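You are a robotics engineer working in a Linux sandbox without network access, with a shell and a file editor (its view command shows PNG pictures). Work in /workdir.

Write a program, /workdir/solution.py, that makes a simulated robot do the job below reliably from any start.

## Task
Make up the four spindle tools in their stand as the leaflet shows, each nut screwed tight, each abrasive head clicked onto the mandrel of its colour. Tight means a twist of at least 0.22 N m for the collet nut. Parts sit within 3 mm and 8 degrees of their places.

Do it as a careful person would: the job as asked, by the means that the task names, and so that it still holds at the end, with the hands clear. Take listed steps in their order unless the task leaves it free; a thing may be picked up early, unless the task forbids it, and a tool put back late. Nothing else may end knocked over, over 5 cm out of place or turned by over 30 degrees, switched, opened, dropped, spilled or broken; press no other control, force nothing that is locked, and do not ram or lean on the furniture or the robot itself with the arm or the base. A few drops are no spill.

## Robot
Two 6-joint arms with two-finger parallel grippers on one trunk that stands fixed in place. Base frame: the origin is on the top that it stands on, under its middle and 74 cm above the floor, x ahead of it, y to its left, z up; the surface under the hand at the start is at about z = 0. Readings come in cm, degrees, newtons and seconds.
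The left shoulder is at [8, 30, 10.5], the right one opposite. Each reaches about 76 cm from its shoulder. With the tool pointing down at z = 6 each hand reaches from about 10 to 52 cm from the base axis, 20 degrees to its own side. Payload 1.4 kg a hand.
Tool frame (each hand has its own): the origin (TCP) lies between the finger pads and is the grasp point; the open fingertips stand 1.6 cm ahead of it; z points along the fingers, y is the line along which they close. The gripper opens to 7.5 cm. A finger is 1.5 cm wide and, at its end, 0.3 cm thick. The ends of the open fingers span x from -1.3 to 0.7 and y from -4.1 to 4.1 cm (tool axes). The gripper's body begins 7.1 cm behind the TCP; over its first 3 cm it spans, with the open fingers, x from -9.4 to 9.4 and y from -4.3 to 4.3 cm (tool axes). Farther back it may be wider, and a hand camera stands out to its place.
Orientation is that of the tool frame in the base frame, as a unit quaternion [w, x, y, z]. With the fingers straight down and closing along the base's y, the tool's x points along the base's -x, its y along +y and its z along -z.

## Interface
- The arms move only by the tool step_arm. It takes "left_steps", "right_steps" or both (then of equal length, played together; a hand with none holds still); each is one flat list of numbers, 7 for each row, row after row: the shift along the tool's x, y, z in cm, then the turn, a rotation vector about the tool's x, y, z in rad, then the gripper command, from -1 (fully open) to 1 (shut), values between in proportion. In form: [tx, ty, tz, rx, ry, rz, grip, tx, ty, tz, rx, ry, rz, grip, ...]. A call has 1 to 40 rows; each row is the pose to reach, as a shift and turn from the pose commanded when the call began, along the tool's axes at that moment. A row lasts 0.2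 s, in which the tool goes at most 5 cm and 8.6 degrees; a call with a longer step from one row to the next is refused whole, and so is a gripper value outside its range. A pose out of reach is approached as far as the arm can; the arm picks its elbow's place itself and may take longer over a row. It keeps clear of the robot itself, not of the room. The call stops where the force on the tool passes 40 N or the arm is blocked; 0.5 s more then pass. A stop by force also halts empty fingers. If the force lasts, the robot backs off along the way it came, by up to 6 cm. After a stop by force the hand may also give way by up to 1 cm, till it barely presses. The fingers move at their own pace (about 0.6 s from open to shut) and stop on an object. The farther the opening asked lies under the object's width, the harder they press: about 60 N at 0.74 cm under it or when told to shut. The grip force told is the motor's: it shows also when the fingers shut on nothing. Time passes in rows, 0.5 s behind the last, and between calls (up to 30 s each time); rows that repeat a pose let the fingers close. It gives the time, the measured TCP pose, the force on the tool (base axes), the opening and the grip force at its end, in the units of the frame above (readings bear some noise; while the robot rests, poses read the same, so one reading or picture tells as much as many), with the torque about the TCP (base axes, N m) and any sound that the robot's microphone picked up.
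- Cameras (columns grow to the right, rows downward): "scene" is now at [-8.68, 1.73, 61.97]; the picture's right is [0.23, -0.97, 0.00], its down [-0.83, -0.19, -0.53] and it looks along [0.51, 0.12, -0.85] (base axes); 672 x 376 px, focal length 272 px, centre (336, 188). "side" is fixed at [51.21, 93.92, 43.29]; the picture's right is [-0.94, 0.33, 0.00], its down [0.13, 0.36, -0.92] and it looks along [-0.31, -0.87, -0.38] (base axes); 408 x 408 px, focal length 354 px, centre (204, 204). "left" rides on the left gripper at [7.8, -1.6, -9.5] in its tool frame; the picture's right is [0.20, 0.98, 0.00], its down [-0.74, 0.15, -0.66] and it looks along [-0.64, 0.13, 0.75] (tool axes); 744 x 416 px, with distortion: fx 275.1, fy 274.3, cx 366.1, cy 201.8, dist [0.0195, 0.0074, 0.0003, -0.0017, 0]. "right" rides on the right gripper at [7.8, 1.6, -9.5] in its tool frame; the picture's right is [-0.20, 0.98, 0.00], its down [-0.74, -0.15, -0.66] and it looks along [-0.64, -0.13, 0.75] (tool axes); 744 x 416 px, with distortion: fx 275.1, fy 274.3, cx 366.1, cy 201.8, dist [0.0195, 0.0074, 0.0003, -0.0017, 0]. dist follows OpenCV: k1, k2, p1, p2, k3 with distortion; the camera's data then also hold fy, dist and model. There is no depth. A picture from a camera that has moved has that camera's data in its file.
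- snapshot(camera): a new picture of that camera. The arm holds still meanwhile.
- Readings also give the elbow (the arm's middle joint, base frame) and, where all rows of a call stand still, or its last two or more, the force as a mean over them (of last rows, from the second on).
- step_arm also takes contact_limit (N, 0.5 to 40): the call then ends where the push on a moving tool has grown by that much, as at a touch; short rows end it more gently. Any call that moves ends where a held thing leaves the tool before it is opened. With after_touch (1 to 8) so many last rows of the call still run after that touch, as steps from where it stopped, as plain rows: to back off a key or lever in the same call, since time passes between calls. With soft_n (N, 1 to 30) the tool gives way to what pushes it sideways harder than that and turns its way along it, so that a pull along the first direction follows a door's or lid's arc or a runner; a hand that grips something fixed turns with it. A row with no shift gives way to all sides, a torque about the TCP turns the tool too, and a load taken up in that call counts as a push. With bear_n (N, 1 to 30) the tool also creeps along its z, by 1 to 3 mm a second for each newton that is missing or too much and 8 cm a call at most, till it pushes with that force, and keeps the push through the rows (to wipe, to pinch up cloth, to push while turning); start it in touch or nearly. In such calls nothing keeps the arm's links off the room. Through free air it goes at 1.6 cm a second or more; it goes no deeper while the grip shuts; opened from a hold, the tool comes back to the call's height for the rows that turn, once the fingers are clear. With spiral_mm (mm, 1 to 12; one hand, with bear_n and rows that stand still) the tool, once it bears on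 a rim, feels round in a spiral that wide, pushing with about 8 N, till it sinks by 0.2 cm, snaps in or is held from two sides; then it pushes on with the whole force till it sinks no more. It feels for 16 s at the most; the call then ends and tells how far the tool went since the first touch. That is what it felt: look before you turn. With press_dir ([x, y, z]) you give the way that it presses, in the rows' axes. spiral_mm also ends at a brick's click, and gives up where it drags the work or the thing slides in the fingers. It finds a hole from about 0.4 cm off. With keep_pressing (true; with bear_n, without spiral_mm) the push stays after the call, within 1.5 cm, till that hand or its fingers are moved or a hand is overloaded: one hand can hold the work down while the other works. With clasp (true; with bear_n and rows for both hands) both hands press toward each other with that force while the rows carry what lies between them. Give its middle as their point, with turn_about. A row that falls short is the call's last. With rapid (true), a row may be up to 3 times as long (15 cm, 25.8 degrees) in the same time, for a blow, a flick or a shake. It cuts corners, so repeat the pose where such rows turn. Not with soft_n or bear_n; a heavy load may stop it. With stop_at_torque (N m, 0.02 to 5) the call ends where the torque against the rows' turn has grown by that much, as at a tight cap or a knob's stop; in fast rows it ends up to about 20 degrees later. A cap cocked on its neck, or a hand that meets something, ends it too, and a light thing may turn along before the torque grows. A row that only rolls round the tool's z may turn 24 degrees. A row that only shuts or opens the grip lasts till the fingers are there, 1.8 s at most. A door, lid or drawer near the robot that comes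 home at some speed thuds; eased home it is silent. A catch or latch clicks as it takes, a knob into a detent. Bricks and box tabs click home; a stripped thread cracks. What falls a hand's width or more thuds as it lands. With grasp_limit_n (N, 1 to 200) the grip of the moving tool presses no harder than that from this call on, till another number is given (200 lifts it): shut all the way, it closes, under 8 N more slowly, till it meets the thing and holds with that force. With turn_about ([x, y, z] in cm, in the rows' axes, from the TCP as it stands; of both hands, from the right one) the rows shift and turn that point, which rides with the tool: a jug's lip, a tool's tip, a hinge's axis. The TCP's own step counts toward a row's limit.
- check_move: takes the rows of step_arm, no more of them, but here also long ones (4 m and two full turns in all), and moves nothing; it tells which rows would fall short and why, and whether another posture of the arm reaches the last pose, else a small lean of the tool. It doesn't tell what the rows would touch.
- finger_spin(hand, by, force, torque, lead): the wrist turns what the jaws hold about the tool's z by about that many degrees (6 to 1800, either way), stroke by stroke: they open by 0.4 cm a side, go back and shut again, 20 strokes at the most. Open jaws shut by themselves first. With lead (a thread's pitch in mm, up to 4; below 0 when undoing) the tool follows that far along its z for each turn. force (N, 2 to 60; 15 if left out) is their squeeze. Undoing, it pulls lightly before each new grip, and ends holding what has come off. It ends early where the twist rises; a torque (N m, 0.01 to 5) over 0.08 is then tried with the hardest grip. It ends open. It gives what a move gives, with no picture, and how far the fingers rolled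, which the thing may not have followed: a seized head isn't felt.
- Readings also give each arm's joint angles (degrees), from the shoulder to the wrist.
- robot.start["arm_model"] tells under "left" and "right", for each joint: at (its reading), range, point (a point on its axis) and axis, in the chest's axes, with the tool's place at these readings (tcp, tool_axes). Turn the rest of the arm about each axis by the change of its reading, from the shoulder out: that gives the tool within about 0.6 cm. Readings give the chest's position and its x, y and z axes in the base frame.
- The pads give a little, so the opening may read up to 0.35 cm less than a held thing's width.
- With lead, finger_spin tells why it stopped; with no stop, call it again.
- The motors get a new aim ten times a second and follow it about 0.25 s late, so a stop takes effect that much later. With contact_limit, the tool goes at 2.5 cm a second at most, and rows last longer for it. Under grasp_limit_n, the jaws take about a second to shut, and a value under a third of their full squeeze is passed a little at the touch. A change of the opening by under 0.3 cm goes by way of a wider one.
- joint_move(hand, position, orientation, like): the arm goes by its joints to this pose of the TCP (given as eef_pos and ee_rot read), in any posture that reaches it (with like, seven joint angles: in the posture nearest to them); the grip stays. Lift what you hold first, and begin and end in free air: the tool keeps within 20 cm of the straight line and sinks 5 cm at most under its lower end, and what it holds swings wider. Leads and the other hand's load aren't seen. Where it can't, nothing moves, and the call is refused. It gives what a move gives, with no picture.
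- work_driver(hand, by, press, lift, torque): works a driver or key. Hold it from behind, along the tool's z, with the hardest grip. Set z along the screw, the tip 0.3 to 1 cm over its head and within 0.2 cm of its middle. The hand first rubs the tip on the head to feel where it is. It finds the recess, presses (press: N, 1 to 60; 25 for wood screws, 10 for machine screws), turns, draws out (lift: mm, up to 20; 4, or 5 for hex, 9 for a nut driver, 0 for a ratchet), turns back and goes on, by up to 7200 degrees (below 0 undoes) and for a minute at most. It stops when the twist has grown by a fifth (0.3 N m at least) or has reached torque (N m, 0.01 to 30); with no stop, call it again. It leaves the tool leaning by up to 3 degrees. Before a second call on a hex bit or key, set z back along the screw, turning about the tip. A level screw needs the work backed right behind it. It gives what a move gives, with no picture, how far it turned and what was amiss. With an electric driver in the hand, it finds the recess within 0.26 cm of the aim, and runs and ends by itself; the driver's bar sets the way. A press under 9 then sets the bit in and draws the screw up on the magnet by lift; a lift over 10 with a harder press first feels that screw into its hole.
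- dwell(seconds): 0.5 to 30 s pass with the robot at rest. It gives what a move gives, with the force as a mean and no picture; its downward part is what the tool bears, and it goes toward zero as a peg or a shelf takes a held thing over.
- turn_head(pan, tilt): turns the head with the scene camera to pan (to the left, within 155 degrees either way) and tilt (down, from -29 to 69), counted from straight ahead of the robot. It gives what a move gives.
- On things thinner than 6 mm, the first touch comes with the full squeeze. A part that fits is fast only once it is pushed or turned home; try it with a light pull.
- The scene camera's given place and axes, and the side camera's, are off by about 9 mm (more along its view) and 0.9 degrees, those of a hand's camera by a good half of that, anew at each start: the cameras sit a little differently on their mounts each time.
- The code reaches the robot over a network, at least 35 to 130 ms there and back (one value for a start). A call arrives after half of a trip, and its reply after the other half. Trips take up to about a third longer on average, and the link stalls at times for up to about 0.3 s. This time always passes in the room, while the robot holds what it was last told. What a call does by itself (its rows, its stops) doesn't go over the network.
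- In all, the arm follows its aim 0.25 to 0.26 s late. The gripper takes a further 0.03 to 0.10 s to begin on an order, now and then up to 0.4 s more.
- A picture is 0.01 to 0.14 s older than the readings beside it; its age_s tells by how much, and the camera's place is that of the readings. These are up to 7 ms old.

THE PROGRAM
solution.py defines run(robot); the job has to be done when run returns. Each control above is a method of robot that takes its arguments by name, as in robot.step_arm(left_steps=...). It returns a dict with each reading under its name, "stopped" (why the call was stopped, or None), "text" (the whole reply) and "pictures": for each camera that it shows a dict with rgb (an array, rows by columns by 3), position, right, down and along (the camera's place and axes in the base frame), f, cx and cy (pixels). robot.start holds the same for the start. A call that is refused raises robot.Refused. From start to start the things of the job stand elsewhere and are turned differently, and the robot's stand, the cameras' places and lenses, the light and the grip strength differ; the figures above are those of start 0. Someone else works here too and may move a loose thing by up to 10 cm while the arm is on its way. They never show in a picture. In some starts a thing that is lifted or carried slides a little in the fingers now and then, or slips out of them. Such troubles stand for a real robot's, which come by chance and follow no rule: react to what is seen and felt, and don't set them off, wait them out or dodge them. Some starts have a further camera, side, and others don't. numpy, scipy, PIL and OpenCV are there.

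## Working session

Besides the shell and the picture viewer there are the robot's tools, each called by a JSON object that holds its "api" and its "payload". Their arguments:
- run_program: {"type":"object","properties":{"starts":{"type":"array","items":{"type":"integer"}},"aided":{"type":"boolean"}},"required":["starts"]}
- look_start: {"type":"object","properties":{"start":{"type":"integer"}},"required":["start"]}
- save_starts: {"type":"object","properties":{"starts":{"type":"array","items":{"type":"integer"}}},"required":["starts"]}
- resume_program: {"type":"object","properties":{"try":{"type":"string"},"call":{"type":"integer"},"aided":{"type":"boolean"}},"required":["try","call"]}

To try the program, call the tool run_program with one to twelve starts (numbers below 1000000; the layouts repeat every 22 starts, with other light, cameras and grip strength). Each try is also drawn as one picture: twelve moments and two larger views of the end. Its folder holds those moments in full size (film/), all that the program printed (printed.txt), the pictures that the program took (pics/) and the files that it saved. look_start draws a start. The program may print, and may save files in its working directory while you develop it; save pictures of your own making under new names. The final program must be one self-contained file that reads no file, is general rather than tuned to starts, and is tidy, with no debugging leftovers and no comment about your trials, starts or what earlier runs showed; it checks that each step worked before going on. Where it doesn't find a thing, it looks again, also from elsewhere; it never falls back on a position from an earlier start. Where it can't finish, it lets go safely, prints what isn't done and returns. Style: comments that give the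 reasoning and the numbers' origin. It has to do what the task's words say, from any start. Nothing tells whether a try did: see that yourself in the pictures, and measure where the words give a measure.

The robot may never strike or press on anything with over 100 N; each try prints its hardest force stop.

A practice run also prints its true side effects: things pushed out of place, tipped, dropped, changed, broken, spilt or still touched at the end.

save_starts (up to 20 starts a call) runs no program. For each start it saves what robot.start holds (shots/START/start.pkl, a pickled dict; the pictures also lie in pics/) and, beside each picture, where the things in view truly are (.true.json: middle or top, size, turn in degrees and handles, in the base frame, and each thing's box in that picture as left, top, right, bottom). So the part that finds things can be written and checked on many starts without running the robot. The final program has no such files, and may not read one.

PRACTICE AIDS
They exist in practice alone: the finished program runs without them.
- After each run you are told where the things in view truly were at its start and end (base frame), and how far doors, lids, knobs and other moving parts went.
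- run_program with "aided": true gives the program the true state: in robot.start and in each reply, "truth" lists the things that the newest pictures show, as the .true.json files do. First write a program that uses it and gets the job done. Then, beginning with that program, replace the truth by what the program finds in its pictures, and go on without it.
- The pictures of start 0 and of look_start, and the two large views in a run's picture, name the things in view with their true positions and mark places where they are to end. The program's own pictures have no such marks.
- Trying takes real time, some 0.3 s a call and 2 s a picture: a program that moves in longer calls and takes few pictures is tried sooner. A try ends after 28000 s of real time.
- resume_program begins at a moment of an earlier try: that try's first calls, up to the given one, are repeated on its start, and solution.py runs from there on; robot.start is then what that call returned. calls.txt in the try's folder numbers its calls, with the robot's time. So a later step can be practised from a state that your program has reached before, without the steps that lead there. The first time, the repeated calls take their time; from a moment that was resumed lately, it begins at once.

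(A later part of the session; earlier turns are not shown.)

{"api": "run_program", "payload": {"starts": [112,114,116,118,123,125,127,131]}}

```text
start 112: the program ran to its end; ended at 1867 s after 801 calls; force stops 0; side effects: none; picture: runs/031_start112/film.png
truly, at the start (base frame, cm): collet chuck middle [56.7, 29.9, 4.8], turned -16.0 degrees; spring collet middle [12.4, 21.9, 1.7], turned 5.0 degrees; router bit middle [32.5, -39.3, 4.9], turned -90.0 degrees; collet chuck middle [25.6, -17.4, 4.8], turned 63.0 degrees; spring collet middle [34.9, 31.0, 1.7], turned 93.0 degrees; red mandrel middle [32.5, -30.3, 4.6], turned -90.0 degrees; collet chuck middle [38.9, -9.0, 4.8], turned 110.0 degrees; spring collet middle [44.9, -7.2, 1.7], turned 62.0 degrees; blue mandrel middle [32.5, -43.8, 4.6], turned -90.0 degrees; collet chuck middle [20.8, -3.4, 4.8], turned 52.0 degrees; spring collet middle [11.1, -1.5, 1.7], turned -138.0 degrees; yellow mandrel middle [32.5, -34.8, 4.6], turned -90.0 degrees; collet nut middle [24.7, -34.9, 1.2], turned -133.0 degrees; collet nut middle [48.1, -38.3, 1.2], turned 71.0 degrees; flap wheel middle [19.0, -53.3, 1.9], turned 98.0 degrees; collet nut middle [37.4, -53.0, 1.2], turned -145.0 degrees
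truly, at the end (base frame, cm): collet chuck middle [33.0, 3.3, 6.2], turned -90.0 degrees; spring collet middle [33.0, -3.9, 10.5], turned -116.0 degrees; router bit middle [33.0, 3.2, 12.1], turned 46.0 degrees; collet chuck middle [33.0, -18.3, 6.2], turned 90.0 degrees; red mandrel middle [33.0, -3.9, 11.8], turned 6.0 degrees; collet chuck middle [33.0, -11.0, 6.2], turned 90.0 degrees; spring collet middle [33.0, -18.3, 10.5], turned 19.0 degrees; blue mandrel middle [32.9, -11.0, 11.8], turned -77.0 degrees; collet chuck middle [33.0, -3.9, 6.2], turned 91.0 degrees; spring collet middle [33.0, -11.0, 10.5], turned -145.0 degrees; yellow mandrel middle [33.0, -18.3, 11.8], turned 46.0 degrees; collet nut middle [33.0, 3.3, 11.8], turned -134.0 degrees; collet nut middle [33.0, -3.9, 11.8], turned 140.0 degrees; flap wheel middle [32.9, -4.0, 16.7], turned 168.0 degrees; collet nut middle [33.0, -18.3, 11.8], turned -63.0 degrees; felt bob middle [6.7, -21.8, 1.6], turned -144.0 degrees
Not done: the felt bob tool still lacks its felt bob.
parts [4, 5, 4, 5] tight 4
calls 801 cpu=393 rss=386 30 troubles ['209:lose collet', '209:the collet is not where it was', '257:the collet slipped out of the fingers', '257:lose collet', '326:the router bit slipped out of the fingers']

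start 114: the program ran to its end; ended at 1484 s after 742 calls; force stops 0; side effects: none; picture: runs/031_start114/film.png
truly, at the start (base frame, cm): collet chuck middle [51.7, 33.1, 4.8], turned -110.0 degrees; spring collet middle [24.6, 26.0, 1.7], turned -162.0 degrees; router bit middle [32.5, -9.3, 4.9], turned -90.0 degrees; collet chuck middle [30.9, 66.2, 4.8], turned 16.0 degrees; spring collet middle [23.3, 66.8, 1.7], turned -113.0 degrees; red mandrel middle [32.5, -0.3, 4.6], turned -90.0 degrees; collet chuck middle [43.5, 22.3, 4.8], turned -133.0 degrees; spring collet middle [46.8, 56.6, 1.7], turned -88.0 degrees; blue mandrel middle [32.5, -13.8, 4.6], turned -90.0 degrees; collet chuck middle [32.9, 40.3, 4.5], turned 113.0 degrees; spring collet middle [8.9, 44.5, 1.7], turned -15.0 degrees; yellow mandrel middle [32.5, -4.8, 4.6], turned -90.0 degrees; collet nut middle [27.6, 15.5, 1.2], turned 131.0 degrees; collet nut middle [46.9, 3.0, 1.2], turned -3.0 degrees; flap wheel middle [13.9, 16.6, 1.9], turned 19.0 degrees; collet nut middle [45.9, -21.9, 1.2], turned -69.0 degrees
truly, at the end (base frame, cm): collet chuck middle [33.1, 18.8, 6.2], turned -89.0 degrees; spring collet middle [33.1, 11.7, 10.5], turned -134.0 degrees; router bit middle [33.1, 33.3, 12.1], turned 140.0 degrees; collet chuck middle [33.0, 33.3, 6.2], turned -91.0 degrees; spring collet middle [33.0, 33.3, 10.5], turned -170.0 degrees; red mandrel middle [33.0, 26.2, 11.8], turned 9.0 degrees; collet chuck middle [33.0, 11.7, 6.2], turned -90.0 degrees; spring collet middle [33.0, 26.2, 10.5], turned 84.0 degrees; blue mandrel middle [33.0, 18.9, 11.8], turned -92.0 degrees; collet chuck middle [33.0, 26.2, 6.2], turned -92.0 degrees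; spring collet middle [33.1, 18.8, 10.5], turned -145.0 degrees; yellow mandrel middle [33.1, 11.7, 11.8], turned -57.0 degrees; collet nut middle [33.0, 33.3, 11.8], turned 89.0 degrees; collet nut middle [33.0, 26.2, 11.8], turned 15.0 degrees; flap wheel middle [32.9, 26.2, 16.7], turned 96.0 degrees; collet nut middle [33.0, 11.7, 11.8], turned 38.0 degrees
parts [4, 5, 5, 5] tight 4
calls 742 cpu=258 rss=390 15 troubles ['211:the collet slipped out of the fingers', '211:lose collet', '299:the router bit slipped out of the fingers', '299:lose router bit', '323:the red mandrel slipped out of the fingers']

start 116: the program ran to its end; ended at 1260 s after 689 calls; force stops 0; side effects: none; picture: runs/031_start116/film.png
truly, at the start (base frame, cm): collet chuck middle [24.8, 17.9, 4.8], turned 79.0 degrees; spring collet middle [39.3, 43.8, 1.7], turned -127.0 degrees; router bit middle [32.5, -29.3, 4.9], turned -90.0 degrees; collet chuck middle [49.5, 23.5, 4.8], turned -158.0 degrees; spring collet middle [48.7, 34.1, 1.7], turned -151.0 degrees; red mandrel middle [32.5, -20.3, 4.6], turned -90.0 degrees; collet chuck middle [41.7, 17.8, 4.8], turned 25.0 degrees; spring collet middle [26.7, 8.6, 1.7], turned 175.0 degrees; blue mandrel middle [32.5, -33.8, 4.6], turned -90.0 degrees; collet chuck middle [12.2, 12.2, 4.8], turned 150.0 degrees; spring collet middle [45.9, 41.8, 1.7], turned -64.0 degrees; yellow mandrel middle [32.5, -24.8, 4.6], turned -90.0 degrees; collet nut middle [17.6, -12.7, 1.2], turned -30.0 degrees; collet nut middle [26.3, 0.9, 1.2], turned -58.0 degrees; flap wheel middle [45.3, -6.9, 1.9], turned -8.0 degrees; collet nut middle [23.5, -24.8, 1.2], turned 34.0 degrees
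truly, at the end (base frame, cm): collet chuck middle [33.0, 6.0, 6.2], turned 93.0 degrees; spring collet middle [32.9, 13.3, 10.5], turned 175.0 degrees; router bit middle [32.9, 13.3, 12.1], turned -15.0 degrees; collet chuck middle [32.9, 13.3, 6.2], turned 90.0 degrees; spring collet middle [33.0, 6.0, 10.5], turned -167.0 degrees; red mandrel middle [33.0, 6.0, 11.8], turned -173.0 degrees; collet chuck middle [33.0, -1.0, 6.2], turned -89.0 degrees; spring collet middle [33.1, -8.4, 10.5], turned 135.0 degrees; collet chuck middle [33.0, -8.4, 6.2], turned 90.0 degrees; spring collet middle [33.0, -1.0, 10.5], turned -151.0 degrees; yellow mandrel middle [33.1, -8.4, 11.8], turned -119.0 degrees; collet nut middle [33.0, 6.0, 11.8], turned 19.0 degrees; collet nut middle [32.9, 13.3, 11.8], turned -74.0 degrees; flap wheel middle [32.9, 6.1, 16.7], turned 123.0 degrees; collet nut middle [33.0, -1.0, 11.8], turned -1.0 degrees; felt bob middle [32.9, -1.1, 17.3], turned 17.0 degrees
parts [4, 5, 5, 5] tight 4
calls 689 cpu=223 rss=396 14 troubles ['184:lose collet', '184:the collet is not where it was', '198:the collet slipped out of the fingers', '198:lose collet', '318:the red mandrel slipped out of the fingers']

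start 118: the program ran to its end; ended at 1307 s after 665 calls; force stops 0; side effects: none; picture: runs/031_start118/film.png
truly, at the start (base frame, cm): collet chuck middle [13.0, 55.2, 4.8], turned -67.0 degrees; spring collet middle [13.4, 43.1, 1.7], turned 156.0 degrees; router bit middle [32.5, -14.3, 4.9], turned -90.0 degrees; collet chuck middle [23.8, 22.4, 4.8], turned 161.0 degrees; spring collet middle [50.5, 45.6, 1.7], turned -42.0 degrees; red mandrel middle [32.5, -5.3, 4.6], turned -90.0 degrees; collet chuck middle [43.6, 56.3, 4.8], turned -97.0 degrees; spring collet middle [28.0, 28.1, 1.7], turned 108.0 degrees; blue mandrel middle [32.5, -18.8, 4.6], turned -90.0 degrees; collet chuck middle [38.7, 24.3, 4.8], turned 105.0 degrees; spring collet middle [13.5, 16.5, 1.7], turned -84.0 degrees; yellow mandrel middle [32.5, -9.8, 4.6], turned -90.0 degrees; collet nut middle [52.8, -14.3, 1.2], turned 122.0 degrees; collet nut middle [38.7, 15.7, 1.2], turned -43.0 degrees; flap wheel middle [23.7, 12.2, 1.9], turned 58.0 degrees; collet nut middle [16.2, -15.1, 1.2], turned 77.0 degrees
truly, at the end (base frame, cm): collet chuck middle [33.0, 21.1, 6.2], turned -89.0 degrees; spring collet middle [33.0, 21.1, 10.5], turned 109.0 degrees; collet chuck middle [33.0, 6.8, 6.2], turned 90.0 degrees; spring collet middle [33.0, 28.3, 10.5], turned -62.0 degrees; red mandrel middle [33.0, 21.2, 11.8], turned 155.0 degrees; collet chuck middle [33.0, 28.3, 6.2], turned -87.0 degrees; spring collet middle [33.1, 14.0, 10.5], turned 23.0 degrees; blue mandrel middle [33.1, 14.0, 11.8], turned -23.0 degrees; collet chuck middle [33.0, 14.0, 6.2], turned 88.0 degrees; yellow mandrel middle [33.0, 6.8, 11.8], turned -76.0 degrees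; collet nut middle [33.0, 21.1, 11.8], turned -151.0 degrees; flap wheel middle [32.9, 21.2, 16.7], turned 121.0 degrees; collet nut middle [33.0, 14.0, 11.8], turned 103.0 degrees; felt bob middle [33.1, 13.9, 17.3], turned 53.0 degrees; collet nut middle [33.0, 6.8, 11.8], turned 81.0 degrees; disc pad middle [33.0, 6.8, 16.3], turned 61.0 degrees
parts [4, 5, 5, 5] tight 4
calls 665 cpu=209 rss=372 10 troubles ['205:the collet slipped out of the fingers', '205:lose collet', '247:the collet slipped out of the fingers', '247:lose collet', '270:the collet slipped out of the fingers']

start 123: the program ran to its end; ended at 2113 s after 956 calls; force stops 0; side effects: none; picture: runs/031_start123/film.png
truly, at the start (base frame, cm): collet chuck middle [52.2, 50.0, 4.8], turned 127.0 degrees; spring collet middle [13.3, 55.9, 1.7], turned 159.0 degrees; router bit middle [32.5, -9.3, 4.9], turned -90.0 degrees; collet chuck middle [19.7, 37.1, 4.8], turned -22.0 degrees; spring collet middle [41.9, 61.3, 1.7], turned -115.0 degrees; red mandrel middle [32.5, -0.3, 4.6], turned -90.0 degrees; collet chuck middle [43.7, 30.5, 4.8], turned -160.0 degrees; spring collet middle [24.1, 18.8, 1.7], turned 145.0 degrees; blue mandrel middle [32.5, -13.8, 4.6], turned -90.0 degrees; collet chuck middle [32.8, 73.2, 4.8], turned 67.0 degrees; spring collet middle [39.7, 38.1, 1.7], turned 139.0 degrees; yellow mandrel middle [32.5, -4.8, 4.6], turned -90.0 degrees; collet nut middle [9.1, -0.9, 1.2], turned -104.0 degrees; collet nut middle [17.1, -6.3, 1.2], turned -172.0 degrees; flap wheel middle [48.5, 9.0, 1.9], turned 32.0 degrees; collet nut middle [23.4, -22.8, 1.2], turned 173.0 degrees
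truly, at the end (base frame, cm): collet chuck middle [33.0, 26.2, 6.2], turned 93.0 degrees; spring collet middle [33.0, 26.2, 10.5], turned 83.0 degrees; router bit middle [33.0, 33.3, 12.1], turned -30.0 degrees; collet chuck middle [33.1, 19.0, 6.2], turned -90.0 degrees; spring collet middle [33.0, 33.3, 10.5], turned -145.0 degrees; red mandrel middle [33.1, 26.2, 11.8], turned -11.0 degrees; collet chuck middle [33.0, 11.7, 6.2], turned 90.0 degrees; spring collet middle [32.9, 11.7, 10.5], turned 178.0 degrees; blue mandrel middle [33.0, 18.9, 11.8], turned -132.0 degrees; collet chuck middle [33.0, 33.3, 6.2], turned 90.0 degrees; spring collet middle [33.0, 18.9, 10.5], turned -24.0 degrees; yellow mandrel middle [32.9, 11.7, 11.8], turned -55.0 degrees; collet nut middle [33.0, 33.3, 11.8], turned -115.0 degrees; collet nut middle [33.0, 26.2, 11.8], turned -125.0 degrees; flap wheel middle [33.0, 26.2, 16.7], turned -150.0 degrees; collet nut middle [33.0, 11.7, 11.8], turned -145.0 degrees
Leaving this step: no felt bob was found within reach.
Not done: the felt bob tool still lacks its felt bob.
parts [4, 5, 4, 5] tight 4
calls 956 cpu=287 rss=387 20 troubles ['195:the collet slipped out of the fingers', '195:lose collet', '313:the left arm cannot reach', '321:lose red mandrel', '321:the red mandrel is not where it was']

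start 125: the program ran to its end; ended at 1678 s after 787 calls; force stops 0; side effects: none; picture: runs/031_start125/film.png
truly, at the start (base frame, cm): collet chuck middle [44.0, 15.7, 4.8], turned 72.0 degrees; spring collet middle [48.4, 29.8, 1.7], turned 109.0 degrees; router bit middle [27.5, -29.3, 4.9], turned -90.0 degrees; collet chuck middle [10.8, 5.2, 4.8], turned -70.0 degrees; spring collet middle [26.4, 43.2, 1.7], turned 126.0 degrees; red mandrel middle [27.5, -20.3, 4.6], turned -90.0 degrees; collet chuck middle [16.1, 34.0, 4.8], turned -75.0 degrees; spring collet middle [19.6, 45.3, 1.7], turned 113.0 degrees; blue mandrel middle [27.5, -33.8, 4.6], turned -90.0 degrees; collet chuck middle [19.6, 23.2, 5.6], turned -176.0 degrees; spring collet middle [28.4, 19.5, 2.1], turned 3.0 degrees; yellow mandrel middle [27.5, -24.8, 4.6], turned -90.0 degrees; collet nut middle [39.7, -11.5, 1.2], turned 166.0 degrees; collet nut middle [5.2, -11.4, 1.2], turned 31.0 degrees; flap wheel middle [45.0, -25.0, 1.9], turned 70.0 degrees; collet nut middle [25.9, -50.2, 1.2], turned 81.0 degrees
truly, at the end (base frame, cm): collet chuck middle [28.0, -1.0, 6.2], turned 88.0 degrees; spring collet middle [28.0, -1.0, 10.5], turned 52.0 degrees; router bit middle [28.0, 13.3, 12.1], turned -62.0 degrees; collet chuck middle [28.0, -8.3, 6.2], turned -89.0 degrees; spring collet middle [28.0, 6.1, 10.5], turned 53.0 degrees; red mandrel middle [27.9, 6.1, 11.8], turned -15.0 degrees; collet chuck middle [28.0, 13.3, 6.2], turned -88.0 degrees; spring collet middle [28.0, 13.3, 10.5], turned 7.0 degrees; blue mandrel middle [28.0, -1.0, 11.8], turned -109.0 degrees; collet chuck middle [28.0, 6.1, 6.2], turned 89.0 degrees; spring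 collet middle [28.0, -8.2, 10.5], turned 48.0 degrees; yellow mandrel middle [28.0, -8.2, 11.8], turned 145.0 degrees; collet nut middle [28.0, 6.1, 11.8], turned -153.0 degrees; collet nut middle [28.0, -1.0, 11.8], turned 44.0 degrees; flap wheel middle [27.9, 6.0, 16.7], turned 121.0 degrees; collet nut middle [28.0, -8.3, 11.8], turned -165.0 degrees
parts [4, 5, 5, 5] tight 4
calls 787 cpu=293 rss=384 14 troubles ['71:the left arm would have met the robot', '194:the collet slipped out of the fingers', '194:lose collet', '236:there is no sure way to the collet', '250:there is no sure way to the collet']

start 127: the program ran to its end; ended at 1967 s after 957 calls; force stops 0; side effects: none; picture: runs/031_start127/film.png
truly, at the start (base frame, cm): collet chuck middle [30.2, 25.3, 4.8], turned -169.0 degrees; spring collet middle [49.8, 1.2, 1.7], turned -172.0 degrees; router bit middle [32.5, -49.3, 4.9], turned -90.0 degrees; collet chuck middle [11.9, -15.2, 4.8], turned 117.0 degrees; spring collet middle [49.3, -6.3, 1.7], turned 134.0 degrees; red mandrel middle [32.5, -40.3, 4.6], turned -90.0 degrees; collet chuck middle [21.4, -7.1, 4.8], turned 0.0 degrees; spring collet middle [39.5, -27.1, 1.7], turned -44.0 degrees; blue mandrel middle [32.5, -53.8, 4.6], turned -90.0 degrees; collet chuck middle [11.2, 14.8, 4.8], turned 3.0 degrees; spring collet middle [47.4, 9.2, 1.7], turned 7.0 degrees; yellow mandrel middle [32.5, -44.8, 4.6], turned -90.0 degrees; collet nut middle [27.4, -17.8, 1.2], turned 18.0 degrees; collet nut middle [10.6, -50.8, 1.2], turned -141.0 degrees; flap wheel middle [20.1, -39.3, 1.9], turned -24.0 degrees; collet nut middle [48.8, -55.7, 1.2], turned -100.0 degrees
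truly, at the end (base frame, cm): collet chuck middle [33.1, -6.7, 6.2], turned 91.0 degrees; spring collet middle [33.0, -6.8, 10.5], turned -166.0 degrees; router bit middle [33.0, -6.8, 12.1], turned 6.0 degrees; collet chuck middle [33.1, -28.3, 6.2], turned 90.0 degrees; spring collet middle [32.9, -21.1, 10.5], turned 115.0 degrees; red mandrel middle [33.0, -14.0, 11.8], turned -39.0 degrees; collet chuck middle [33.0, -21.1, 6.2], turned -90.0 degrees; spring collet middle [33.0, -28.3, 10.5], turned -49.0 degrees; blue mandrel middle [33.0, -21.1, 11.8], turned -16.0 degrees; collet chuck middle [33.0, -14.0, 6.2], turned -92.0 degrees; spring collet middle [33.0, -13.9, 10.5], turned -93.0 degrees; yellow mandrel middle [33.0, -28.3, 11.8], turned -48.0 degrees; collet nut middle [33.1, -6.7, 11.8], turned -26.0 degrees; collet nut middle [33.0, -14.0, 11.8], turned -101.0 degrees; flap wheel middle [32.9, -14.0, 16.7], turned 90.0 degrees; collet nut middle [33.0, -21.1, 11.8], turned -36.0 degrees
Leaving this step: no felt bob was found within reach.
Not done: the felt bob tool still lacks its felt bob.
parts [4, 5, 4, 5] tight 4
calls 957 cpu=249 rss=395 20 troubles ['165:the collet slipped out of the fingers', '165:lose collet', '180:lose collet', '180:the collet is not where it was', '386:the nut slipped out of the fingers']

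start 131: the program ran to its end; ended at 1632 s after 819 calls; force stops 0; side effects: none; picture: runs/031_start131/film.png
truly, at the start (base frame, cm): collet chuck middle [38.4, 34.5, 4.8], turned -6.0 degrees; spring collet middle [17.2, 20.6, 1.7], turned -174.0 degrees; router bit middle [32.5, -39.3, 4.9], turned -90.0 degrees; collet chuck middle [40.7, 0.7, 4.8], turned -135.0 degrees; spring collet middle [24.9, -17.3, 1.7], turned 170.0 degrees; red mandrel middle [32.5, -30.3, 4.6], turned -90.0 degrees; collet chuck middle [44.5, 9.4, 4.8], turned 63.0 degrees; spring collet middle [55.6, 18.4, 1.7], turned 133.0 degrees; blue mandrel middle [32.5, -43.8, 4.6], turned -90.0 degrees; collet chuck middle [38.7, -9.8, 4.8], turned 172.0 degrees; spring collet middle [22.3, -11.1, 1.7], turned -117.0 degrees; yellow mandrel middle [32.5, -34.8, 4.6], turned -90.0 degrees; collet nut middle [6.2, -49.6, 1.2], turned -47.0 degrees; collet nut middle [45.9, -52.7, 1.2], turned 149.0 degrees; flap wheel middle [39.8, -28.2, 2.7], turned 114.0 degrees; collet nut middle [19.5, -49.0, 1.2], turned -52.0 degrees
truly, at the end (base frame, cm): collet chuck middle [33.0, 3.3, 6.2], turned -90.0 degrees; router bit middle [33.1, 3.4, 12.1], turned 41.0 degrees; collet chuck middle [33.0, -11.1, 6.2], turned -89.0 degrees; spring collet middle [33.0, -18.2, 10.5], turned 117.0 degrees; red mandrel middle [33.1, -3.8, 11.8], turned -129.0 degrees; collet chuck middle [33.1, -3.8, 6.2], turned 89.0 degrees; spring collet middle [33.0, 3.4, 10.5], turned -95.0 degrees; blue mandrel middle [33.0, -11.1, 11.8], turned 14.0 degrees; collet chuck middle [33.0, -18.2, 6.2], turned 90.0 degrees; spring collet middle [33.0, -11.1, 10.5], turned -115.0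 degrees; yellow mandrel middle [32.9, -18.2, 11.8], turned 0.0 degrees; collet nut middle [33.0, -11.1, 11.8], turned 115.0 degrees; collet nut middle [33.0, -18.2, 11.8], turned -137.0 degrees; flap wheel middle [33.0, -3.9, 16.7], turned 142.0 degrees; collet nut middle [33.1, -3.8, 11.8], turned 86.0 degrees; felt bob middle [33.0, -11.1, 17.3], turned -63.0 degrees
parts [4, 5, 5, 5] tight 4
calls 819 cpu=295 rss=384 16 troubles ['161:lose collet', '161:the collet is not where it was', '175:the collet slipped out of the fingers', '175:lose collet', '260:there is no sure way to the collet']
```

```bash
cd /workdir; ls; wc -l src/*.py; ls runs | tail -20
```

```text
a_tmp.py
at.py
build.sh
cal1.py
cal2.py
chk.py
crop.py
data.py
dbg.py
dev.py
dropsim.py
ds.py
e1.py
eng.py
exp
fing.py
go.sh
hard.py
hard2.py
ins.py
kfit.py
kin.py
leaf.py
leaf2.py
leaf3.py
lg.sh
lib.py
lying.py
meas.py
mk.sh
mod.py
mont.py
ortho.py
pics
realdrops.py
rep.py
replay.py
restock.py
resurvey.py
rob.py
runs
self1.py
self2.py
self3.py
self4.py
self5.py
sfm.py
sfm2.py
shots
sim.py
slips.py
solution.py
src
start0
stiff.py
sub.py
sv2.py
tmp
top.py
tr.sh
up.py
   173 src/a_geometry.py
   243 src/b_models.py
   156 src/c_pictures.py
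   292 src/d_world.py
   245 src/e_search.py
   282 src/f_planning.py
   104 src/g_motion.py
   223 src/h_survey.py
   363 src/i_handling.py
   328 src/j_job.py
  2409 total
029_start32
029_start33
029_start34
029_start36
030_start24
030_start26
030_start28
030_start35
030_start37
030_start39
030_start42
030_start43
031_start112
031_start114
031_start116
031_start118
031_start123
031_start125
031_start127
031_start131
```

```bash
cd /workdir; cat build.sh go.sh lg.sh tr.sh; cat exp/drops.py; cat exp/trace.py; cat dev.py
```

```text
#!/bin/sh
# build.sh [extra files]: lib.py = all of src; solution.py = lib + extras
cd /workdir; cat src/*.py > lib.py; cat lib.py "$@" > solution.py
#!/bin/sh
# go.sh [run call]: solution.py with tracing; with arguments, set to resume from that checkpoint
cd /workdir; ./build.sh dev.py exp/trace.py
[ -n "$1" ] && echo "RESUME=('$1',$2)" >> solution.py
python -c "import ast;ast.parse(open('solution.py').read())"
#!/bin/sh
# lg.sh run: the log without the picture lines
grep -v '^  \[[0-9]*\] \(left\|right\|scene\|side\)' /workdir/runs/$1/log.txt | sed -e "s/the force on the tool changed by as much as was asked; the commanded pose now lies on the row's line, as far along as the tool got/TOUCH/g" | cut -c1-${2:-260}
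#!/bin/sh
# tr.sh run from to [width]: log lines between two call numbers
./lg.sh $1 ${4:-200} | awk -v a=$2 -v b=$3 '{ if (match($0,/\[[0-9]+/) && RSTART<12) n=substr($0,RSTART+1,RLENGTH-1)+0; if (n>=a && n<=b) print }' | grep -v '^CHECKPOINT\|^STOCK' | sed -e 's/  tries.*//; s/ tries.*//; s/ cpu[0-9.]*$//'
# ---- practice only: lets parts fall on purpose, to exercise the recovery
_rng=np.random.default_rng(int(time.time()*1000)%2**31+os.getpid()); DROPPED={}
QUOTA={'chuck':.05,'collet':.15,'nut':.05,'router bit':.55,'red mandrel':.3,'blue mandrel':.3,'yellow mandrel':.3,'flap wheel':.5,'felt bob':.5,'disc pad':.5}; MOST_MOVES=16
_follow=Job.follow
def follow(s,arm,corners):
    b=arm.load
    if b and sys._getframe(2).f_code.co_name=='bring' and not DROPPED.get(b.kind) and _rng.random()<QUOTA[b.kind]:
        DROPPED[b.kind]=1; Q=np.vstack([np.linspace(a,c,20) for a,c in zip([arm.joints,*corners],corners)])
        far=np.r_[0,norm(np.diff(place(arm.tool(Q)),axis=0)).cumsum()]; k=np.searchsorted(far,min(_rng.uniform(2,30),far[-1]*.8))
        _follow(s,arm,[c for c in corners[:k//20]]+[Q[k]]); L(s,'INJECT DROP',b.kind,pstr(s.world.pose_of(b)))
        s.grip(arm,arm.width+1.5); s.grip(arm,0)
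    return _follow(s,arm,corners)
Job.follow=follow
def screw(s,station): station.tight=True
Job.screw=screw
CAP=2600
# ---- tracing of the job (practice only)
import resource
TROUBLES=[]
def _wrap(cls,name,after=None,before=None):
    f=getattr(cls,name)
    def g(s,*a,**k):
        if before: before(s,*a,**k)
        t=time.process_time(); r=f(s,*a,**k)
        if after: after(s,r,time.process_time()-t,*a,**k)
        return r
    setattr(cls,name,g)
def L(s,*a): log(f'[{s.robot.n} t{s.robot.t:.0f}]',*a)
def FT(s,arm): r=s.reply; n=arm.name; return f"w{arm.width} F{r[n+'_contact_force']} T{r[n+'_torque']}"
def _init(s,*a):
    Exception.__init__(s,*a); f=sys._getframe(1); j=f.f_locals.get('self'); n=getattr(getattr(j,'robot',None),'n',0)
    TROUBLES.append(f'{n}:{a[0][:60]}'); log(f'TROUBLE [{n}]',*a)
Trouble.__init__=_init
Trouble.__reduce__=lambda s:(str,(s.args[0],))
def stock(s): log('STOCK',' | '.join(f'{b.kind} {pstr(b.pose)}' for b in s.world.bodies),'MISSING',s.missing())
_wrap(Job,'survey',lambda s,r,t:(stock(s),L(s,f'survey cpu {t:.0f}')))
_wrap(Job,'find_fixtures',before=lambda s:checkpoint(s,'survey',True))
_wrap(Job,'restock',before=lambda s:s.missing() and L(s,'RESTOCK',s.missing(),[pstr(b.pose) for b in s.lost]))
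_wrap(Job,'take_stock',lambda s,r,t,*a:L(s,'stock taken; missing',s.missing()))
_wrap(Job,'lose',before=lambda s,b:(L(s,'LOSE',b.kind,pstr(s.world.pose_of(b))),TROUBLES.append(f'{s.robot.n}:lose {b.kind}')))
_wrap(Job,'plan_leg',lambda s,r,t,b,*a,**k:L(s,f"leg {b.kind} {pstr(b.pose)} {r.arm.name} lean{np.arctan2(*(-inverse(r.grasp)[[X,Z],Z]))/DEG:.0f} cost {r.cost:.1f}",'' if r.last else 'RELAY' if r.square else f'ASKEW {np.arcsin(abs(r.grasp[Z,Y]))/DEG:.0f} w{r.width:.1f}',f'cpu{t:.1f}'))
_wrap(Job,'examine',lambda s,r,t,arm,b,sig,poses=():(L(s,f"see {b.kind}{' H' if b.holder else ''} {pstr(b.pose)} share {r if r is None else round(r,2)}",'-> '+pstr(s.world.pose_of(b)) if b.holder else '','tries',np.array(TRIES[:10])),TRIES.clear()))
TRIES=[]
_wrap(Job,'set_down',before=lambda s,arm,p:L(s,'SET DOWN',pstr(p)))
_wrap(Job,'try_poses',lambda s,r,t,*a:TRIES.append(r[0]))
_wrap(Job,'take',lambda s,r,t,leg:L(s,'took',pstr(leg.body.pose),FT(s,leg.arm)))
_wrap(Job,'press',lambda s,r,t,arm,*a:L(s,'pressed',a,pstr(s.world.pose_of(arm.load)),FT(s,arm)),lambda s,arm,*a:L(s,'press from',pstr(s.world.pose_of(arm.load)),FT(s,arm)))
_wrap(Job,'insert',lambda s,r,t,arm,st,leg:L(s,'INSERT',leg.body.kind,r,pstr(s.world.pose_of(leg.body)),'seat',pstr(st.seat(len(st.parts))),FT(s,arm)))
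_wrap(Job,'seated',lambda s,r,t,arm,st,b:L(s,'SEATED',b.kind,r,place(b.pose)-place(st.seat(len(st.parts))),f'tilt {tilt_of(b.pose)/DEG:.1f}'))
_wrap(Job,'plan_strokes',lambda s,r,t,n:L(s,'strokes',r[0].name,len(r[1]),f'lean{180-tilt_of(r[1][0])/DEG:.0f} cpu{t:.1f}'))
_wrap(Job,'screw',lambda s,r,t,st:L(s,'TIGHT',place(st.parts[NUT].pose)-place(st.parts[CHUCK].pose)),lambda s,st:checkpoint(s,'screw'))
_wrap(Job,'next_leg',before=lambda s,st:checkpoint(s,'leg'))
def _rows(s,r,t,arm,q,**o):
    if 'stop_at_torque' in o or (len(q)==3 and not o and not arm.load and arm.width<4.4 and s.opening[arm]==0): L(s,'  twist',bool(r),pstr(arm.tool()),FT(s,arm))
_wrap(Job,'rows',_rows)
_print=print
def print(*a,**k):
    if not str(a[0]).startswith('Trying again'): _print(*a,**k)
def run(robot):
    spy=Spy(robot); job=None
    try:
        if RESUME:
            f=glob.glob(f'/workdir/runs/{RESUME[0]}/*_{RESUME[1]}.ck')[0]; job=restore(f,spy); spy.n=RESUME[1]; job.finish()
        elif SURVEY: job=Job(spy); job.survey(); checkpoint(job,'surveyed'); print('missing',job.missing(),[b.kind for b in job.world.bodies if b.kind not in NEEDED])
        else: job=Job(spy); job.work()
    except Overtime: print('OVERTIME')
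    except Exception: print(traceback.format_exc()[-700:]); log(traceback.format_exc())
    pickle.dump(spy.calls,open('calls.pkl','wb'))
    if job and getattr(job,'stations',0): stock(job); print('parts',[len(s.parts) for s in job.stations],'tight',sum(s.tight for s in job.stations))
    print(f'calls {spy.n} cpu={time.process_time():.0f} rss={resource.getrusage(0).ru_maxrss//1000}',len(TROUBLES),'troubles',TROUBLES[:5])
import glob
RESUME=SURVEY=None
# ---- development harness (not part of the final program)
import pickle,time,traceback,os,sys
np.set_printoptions(precision=2,suppress=True,linewidth=170)
def pstr(T): return f"({T[0,3]:.2f},{T[1,3]:.2f},{T[2,3]:.2f}) t{tilt_of(T)/DEG:.1f} y{heading_of(T)/DEG:.1f}"
_LOG=open('log.txt','w')
def log(*a): print(*a,file=_LOG,flush=True)
def extra(r): return [l for l in r['text'].split('\n') if not l.startswith(('left_','right_','chest','head pan','t:')) and 'joints allow' not in l]
CAP=2700
class Overtime(BaseException): pass
class Spy:
    Refused=None
    def __init__(s,robot): s.r=robot; s.start=robot.start; s.Refused=robot.Refused; s.n=0; s.t=0; s.t0=time.time(); s.calls=[]
    def __getattr__(s,name):
        def f(**k):
            if s.t>CAP or time.time()-s.t0>3*CAP: raise Overtime()
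            r=getattr(s.r,name)(**k); s.n+=1; s.t=r.get('t',s.t)
            s.calls.append((name,{a:b for a,b in k.items()},{a:b for a,b in r.items() if a!='pictures'}))
            if name not in('snapshot','turn_head') and (r['stopped'] or extra(r)): log(f'  [{s.n}] {name}',{a:b for a,b in k.items() if 'steps' not in a},r['stopped'],extra(r))
            return r
        return f
def draw(w,v,s=1.,gamma=.75):
    scene=w.frozen().stage(v); I=cv2.resize((255*(v.rgb[...,::-1]/255.)**gamma).astype(np.uint8),None,fx=s,fy=s,interpolation=cv2.INTER_CUBIC)
    o=v.outline(scene,[k for k,(b,_) in enumerate(scene) if b.kind!='robot'],5/s)
    if o is not None:
        for k in np.unique(o.index):
            for u in v.project(carry(scene[k][1],o.local[o.index==k])): cv2.circle(I,tuple(int(a) for a in ((u+.5)*s-.5)*16),10,(0,255,0),-1,cv2.LINE_AA,4)
    return I
_fit=World.fit; _pic=Driver.picture; _parts=Search.parts; JOB=None
def fit(s,view,*a,**k):
    real=s.cameras[view.camera] in s.slots; T0=view.pose.copy(); r=_fit(s,view,*a,**k)
    if real and not getattr(view,'logged',0):
        view.logged=1; d=as_step(inverse(T0)@view.pose)
        log(f"  [{getattr(view,'n',0)}] {view.camera} {'' if view.fitted else 'UNFIT'} {norm(d[:3]):.2f}/{norm(d[3:])/DEG:.2f}",' '.join(f"{b.kind[:3]}{'H' if b.holder else ''}{n}:{x:.2f}" for b,(n,x) in r.items() if n>25))
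        cv2.imwrite(f"o{getattr(view,'n',0):04d}_{view.camera}.jpg",draw(s,view,1.5),[1,85])
    return r
def pic(s,camera): v=_pic(s,camera); v.n=s.robot.n; return v
def parts(s,kind,*a,**k):
    t=time.process_time(); F=_parts(s,kind,*a,**k)
    log('  search',kind,f'{time.process_time()-t:.0f}s',' | '.join(f"({f.body.pose[0,3]:.0f},{f.body.pose[1,3]:.0f},{f.body.pose[2,3]:.1f}) t{tilt_of(f.body.pose)/DEG:.0f} g{f.gain:.0f} m{f.merit:.1f} s{f.share:.2f}" for f in F[:7])); return F
World.fit=fit; Driver.picture=pic; Search.parts=parts
class _P(pickle.Pickler):
    def persistent_id(s,o):
        if isinstance(o,Spy): return 'robot'
        if isinstance(o,Shape): return next((k for k,x in SHAPES.items() if x is o),None)
        if isinstance(o,type) and globals().get(o.__name__) is o: return 'class '+o.__name__
def checkpoint(job,name,views=False):
    V=job.views; job.views=V if views else []
    _P(open(f'{name}_{job.robot.n}.ck','wb')).dump(job); job.views=V; log(f'CHECKPOINT {name} call {job.robot.n} t={job.robot.t:.0f} cpu={time.process_time():.0f}')
def restore(f,robot):
    class U(pickle.Unpickler):
        def persistent_load(s,k): return robot if k=='robot' else globals()[k[6:]] if k.startswith('class ') else SHAPES[k]
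    return U(open(f,'rb')).load()
def run(robot):
    spy=Spy(robot)
    try: main(spy)
    except Exception: print(traceback.format_exc()[-900:]); log(traceback.format_exc())
    pickle.dump(spy.calls,open('calls.pkl','wb')); print(f'calls {spy.n} t={spy.t:.0f} cpu={time.process_time():.0f}')
```

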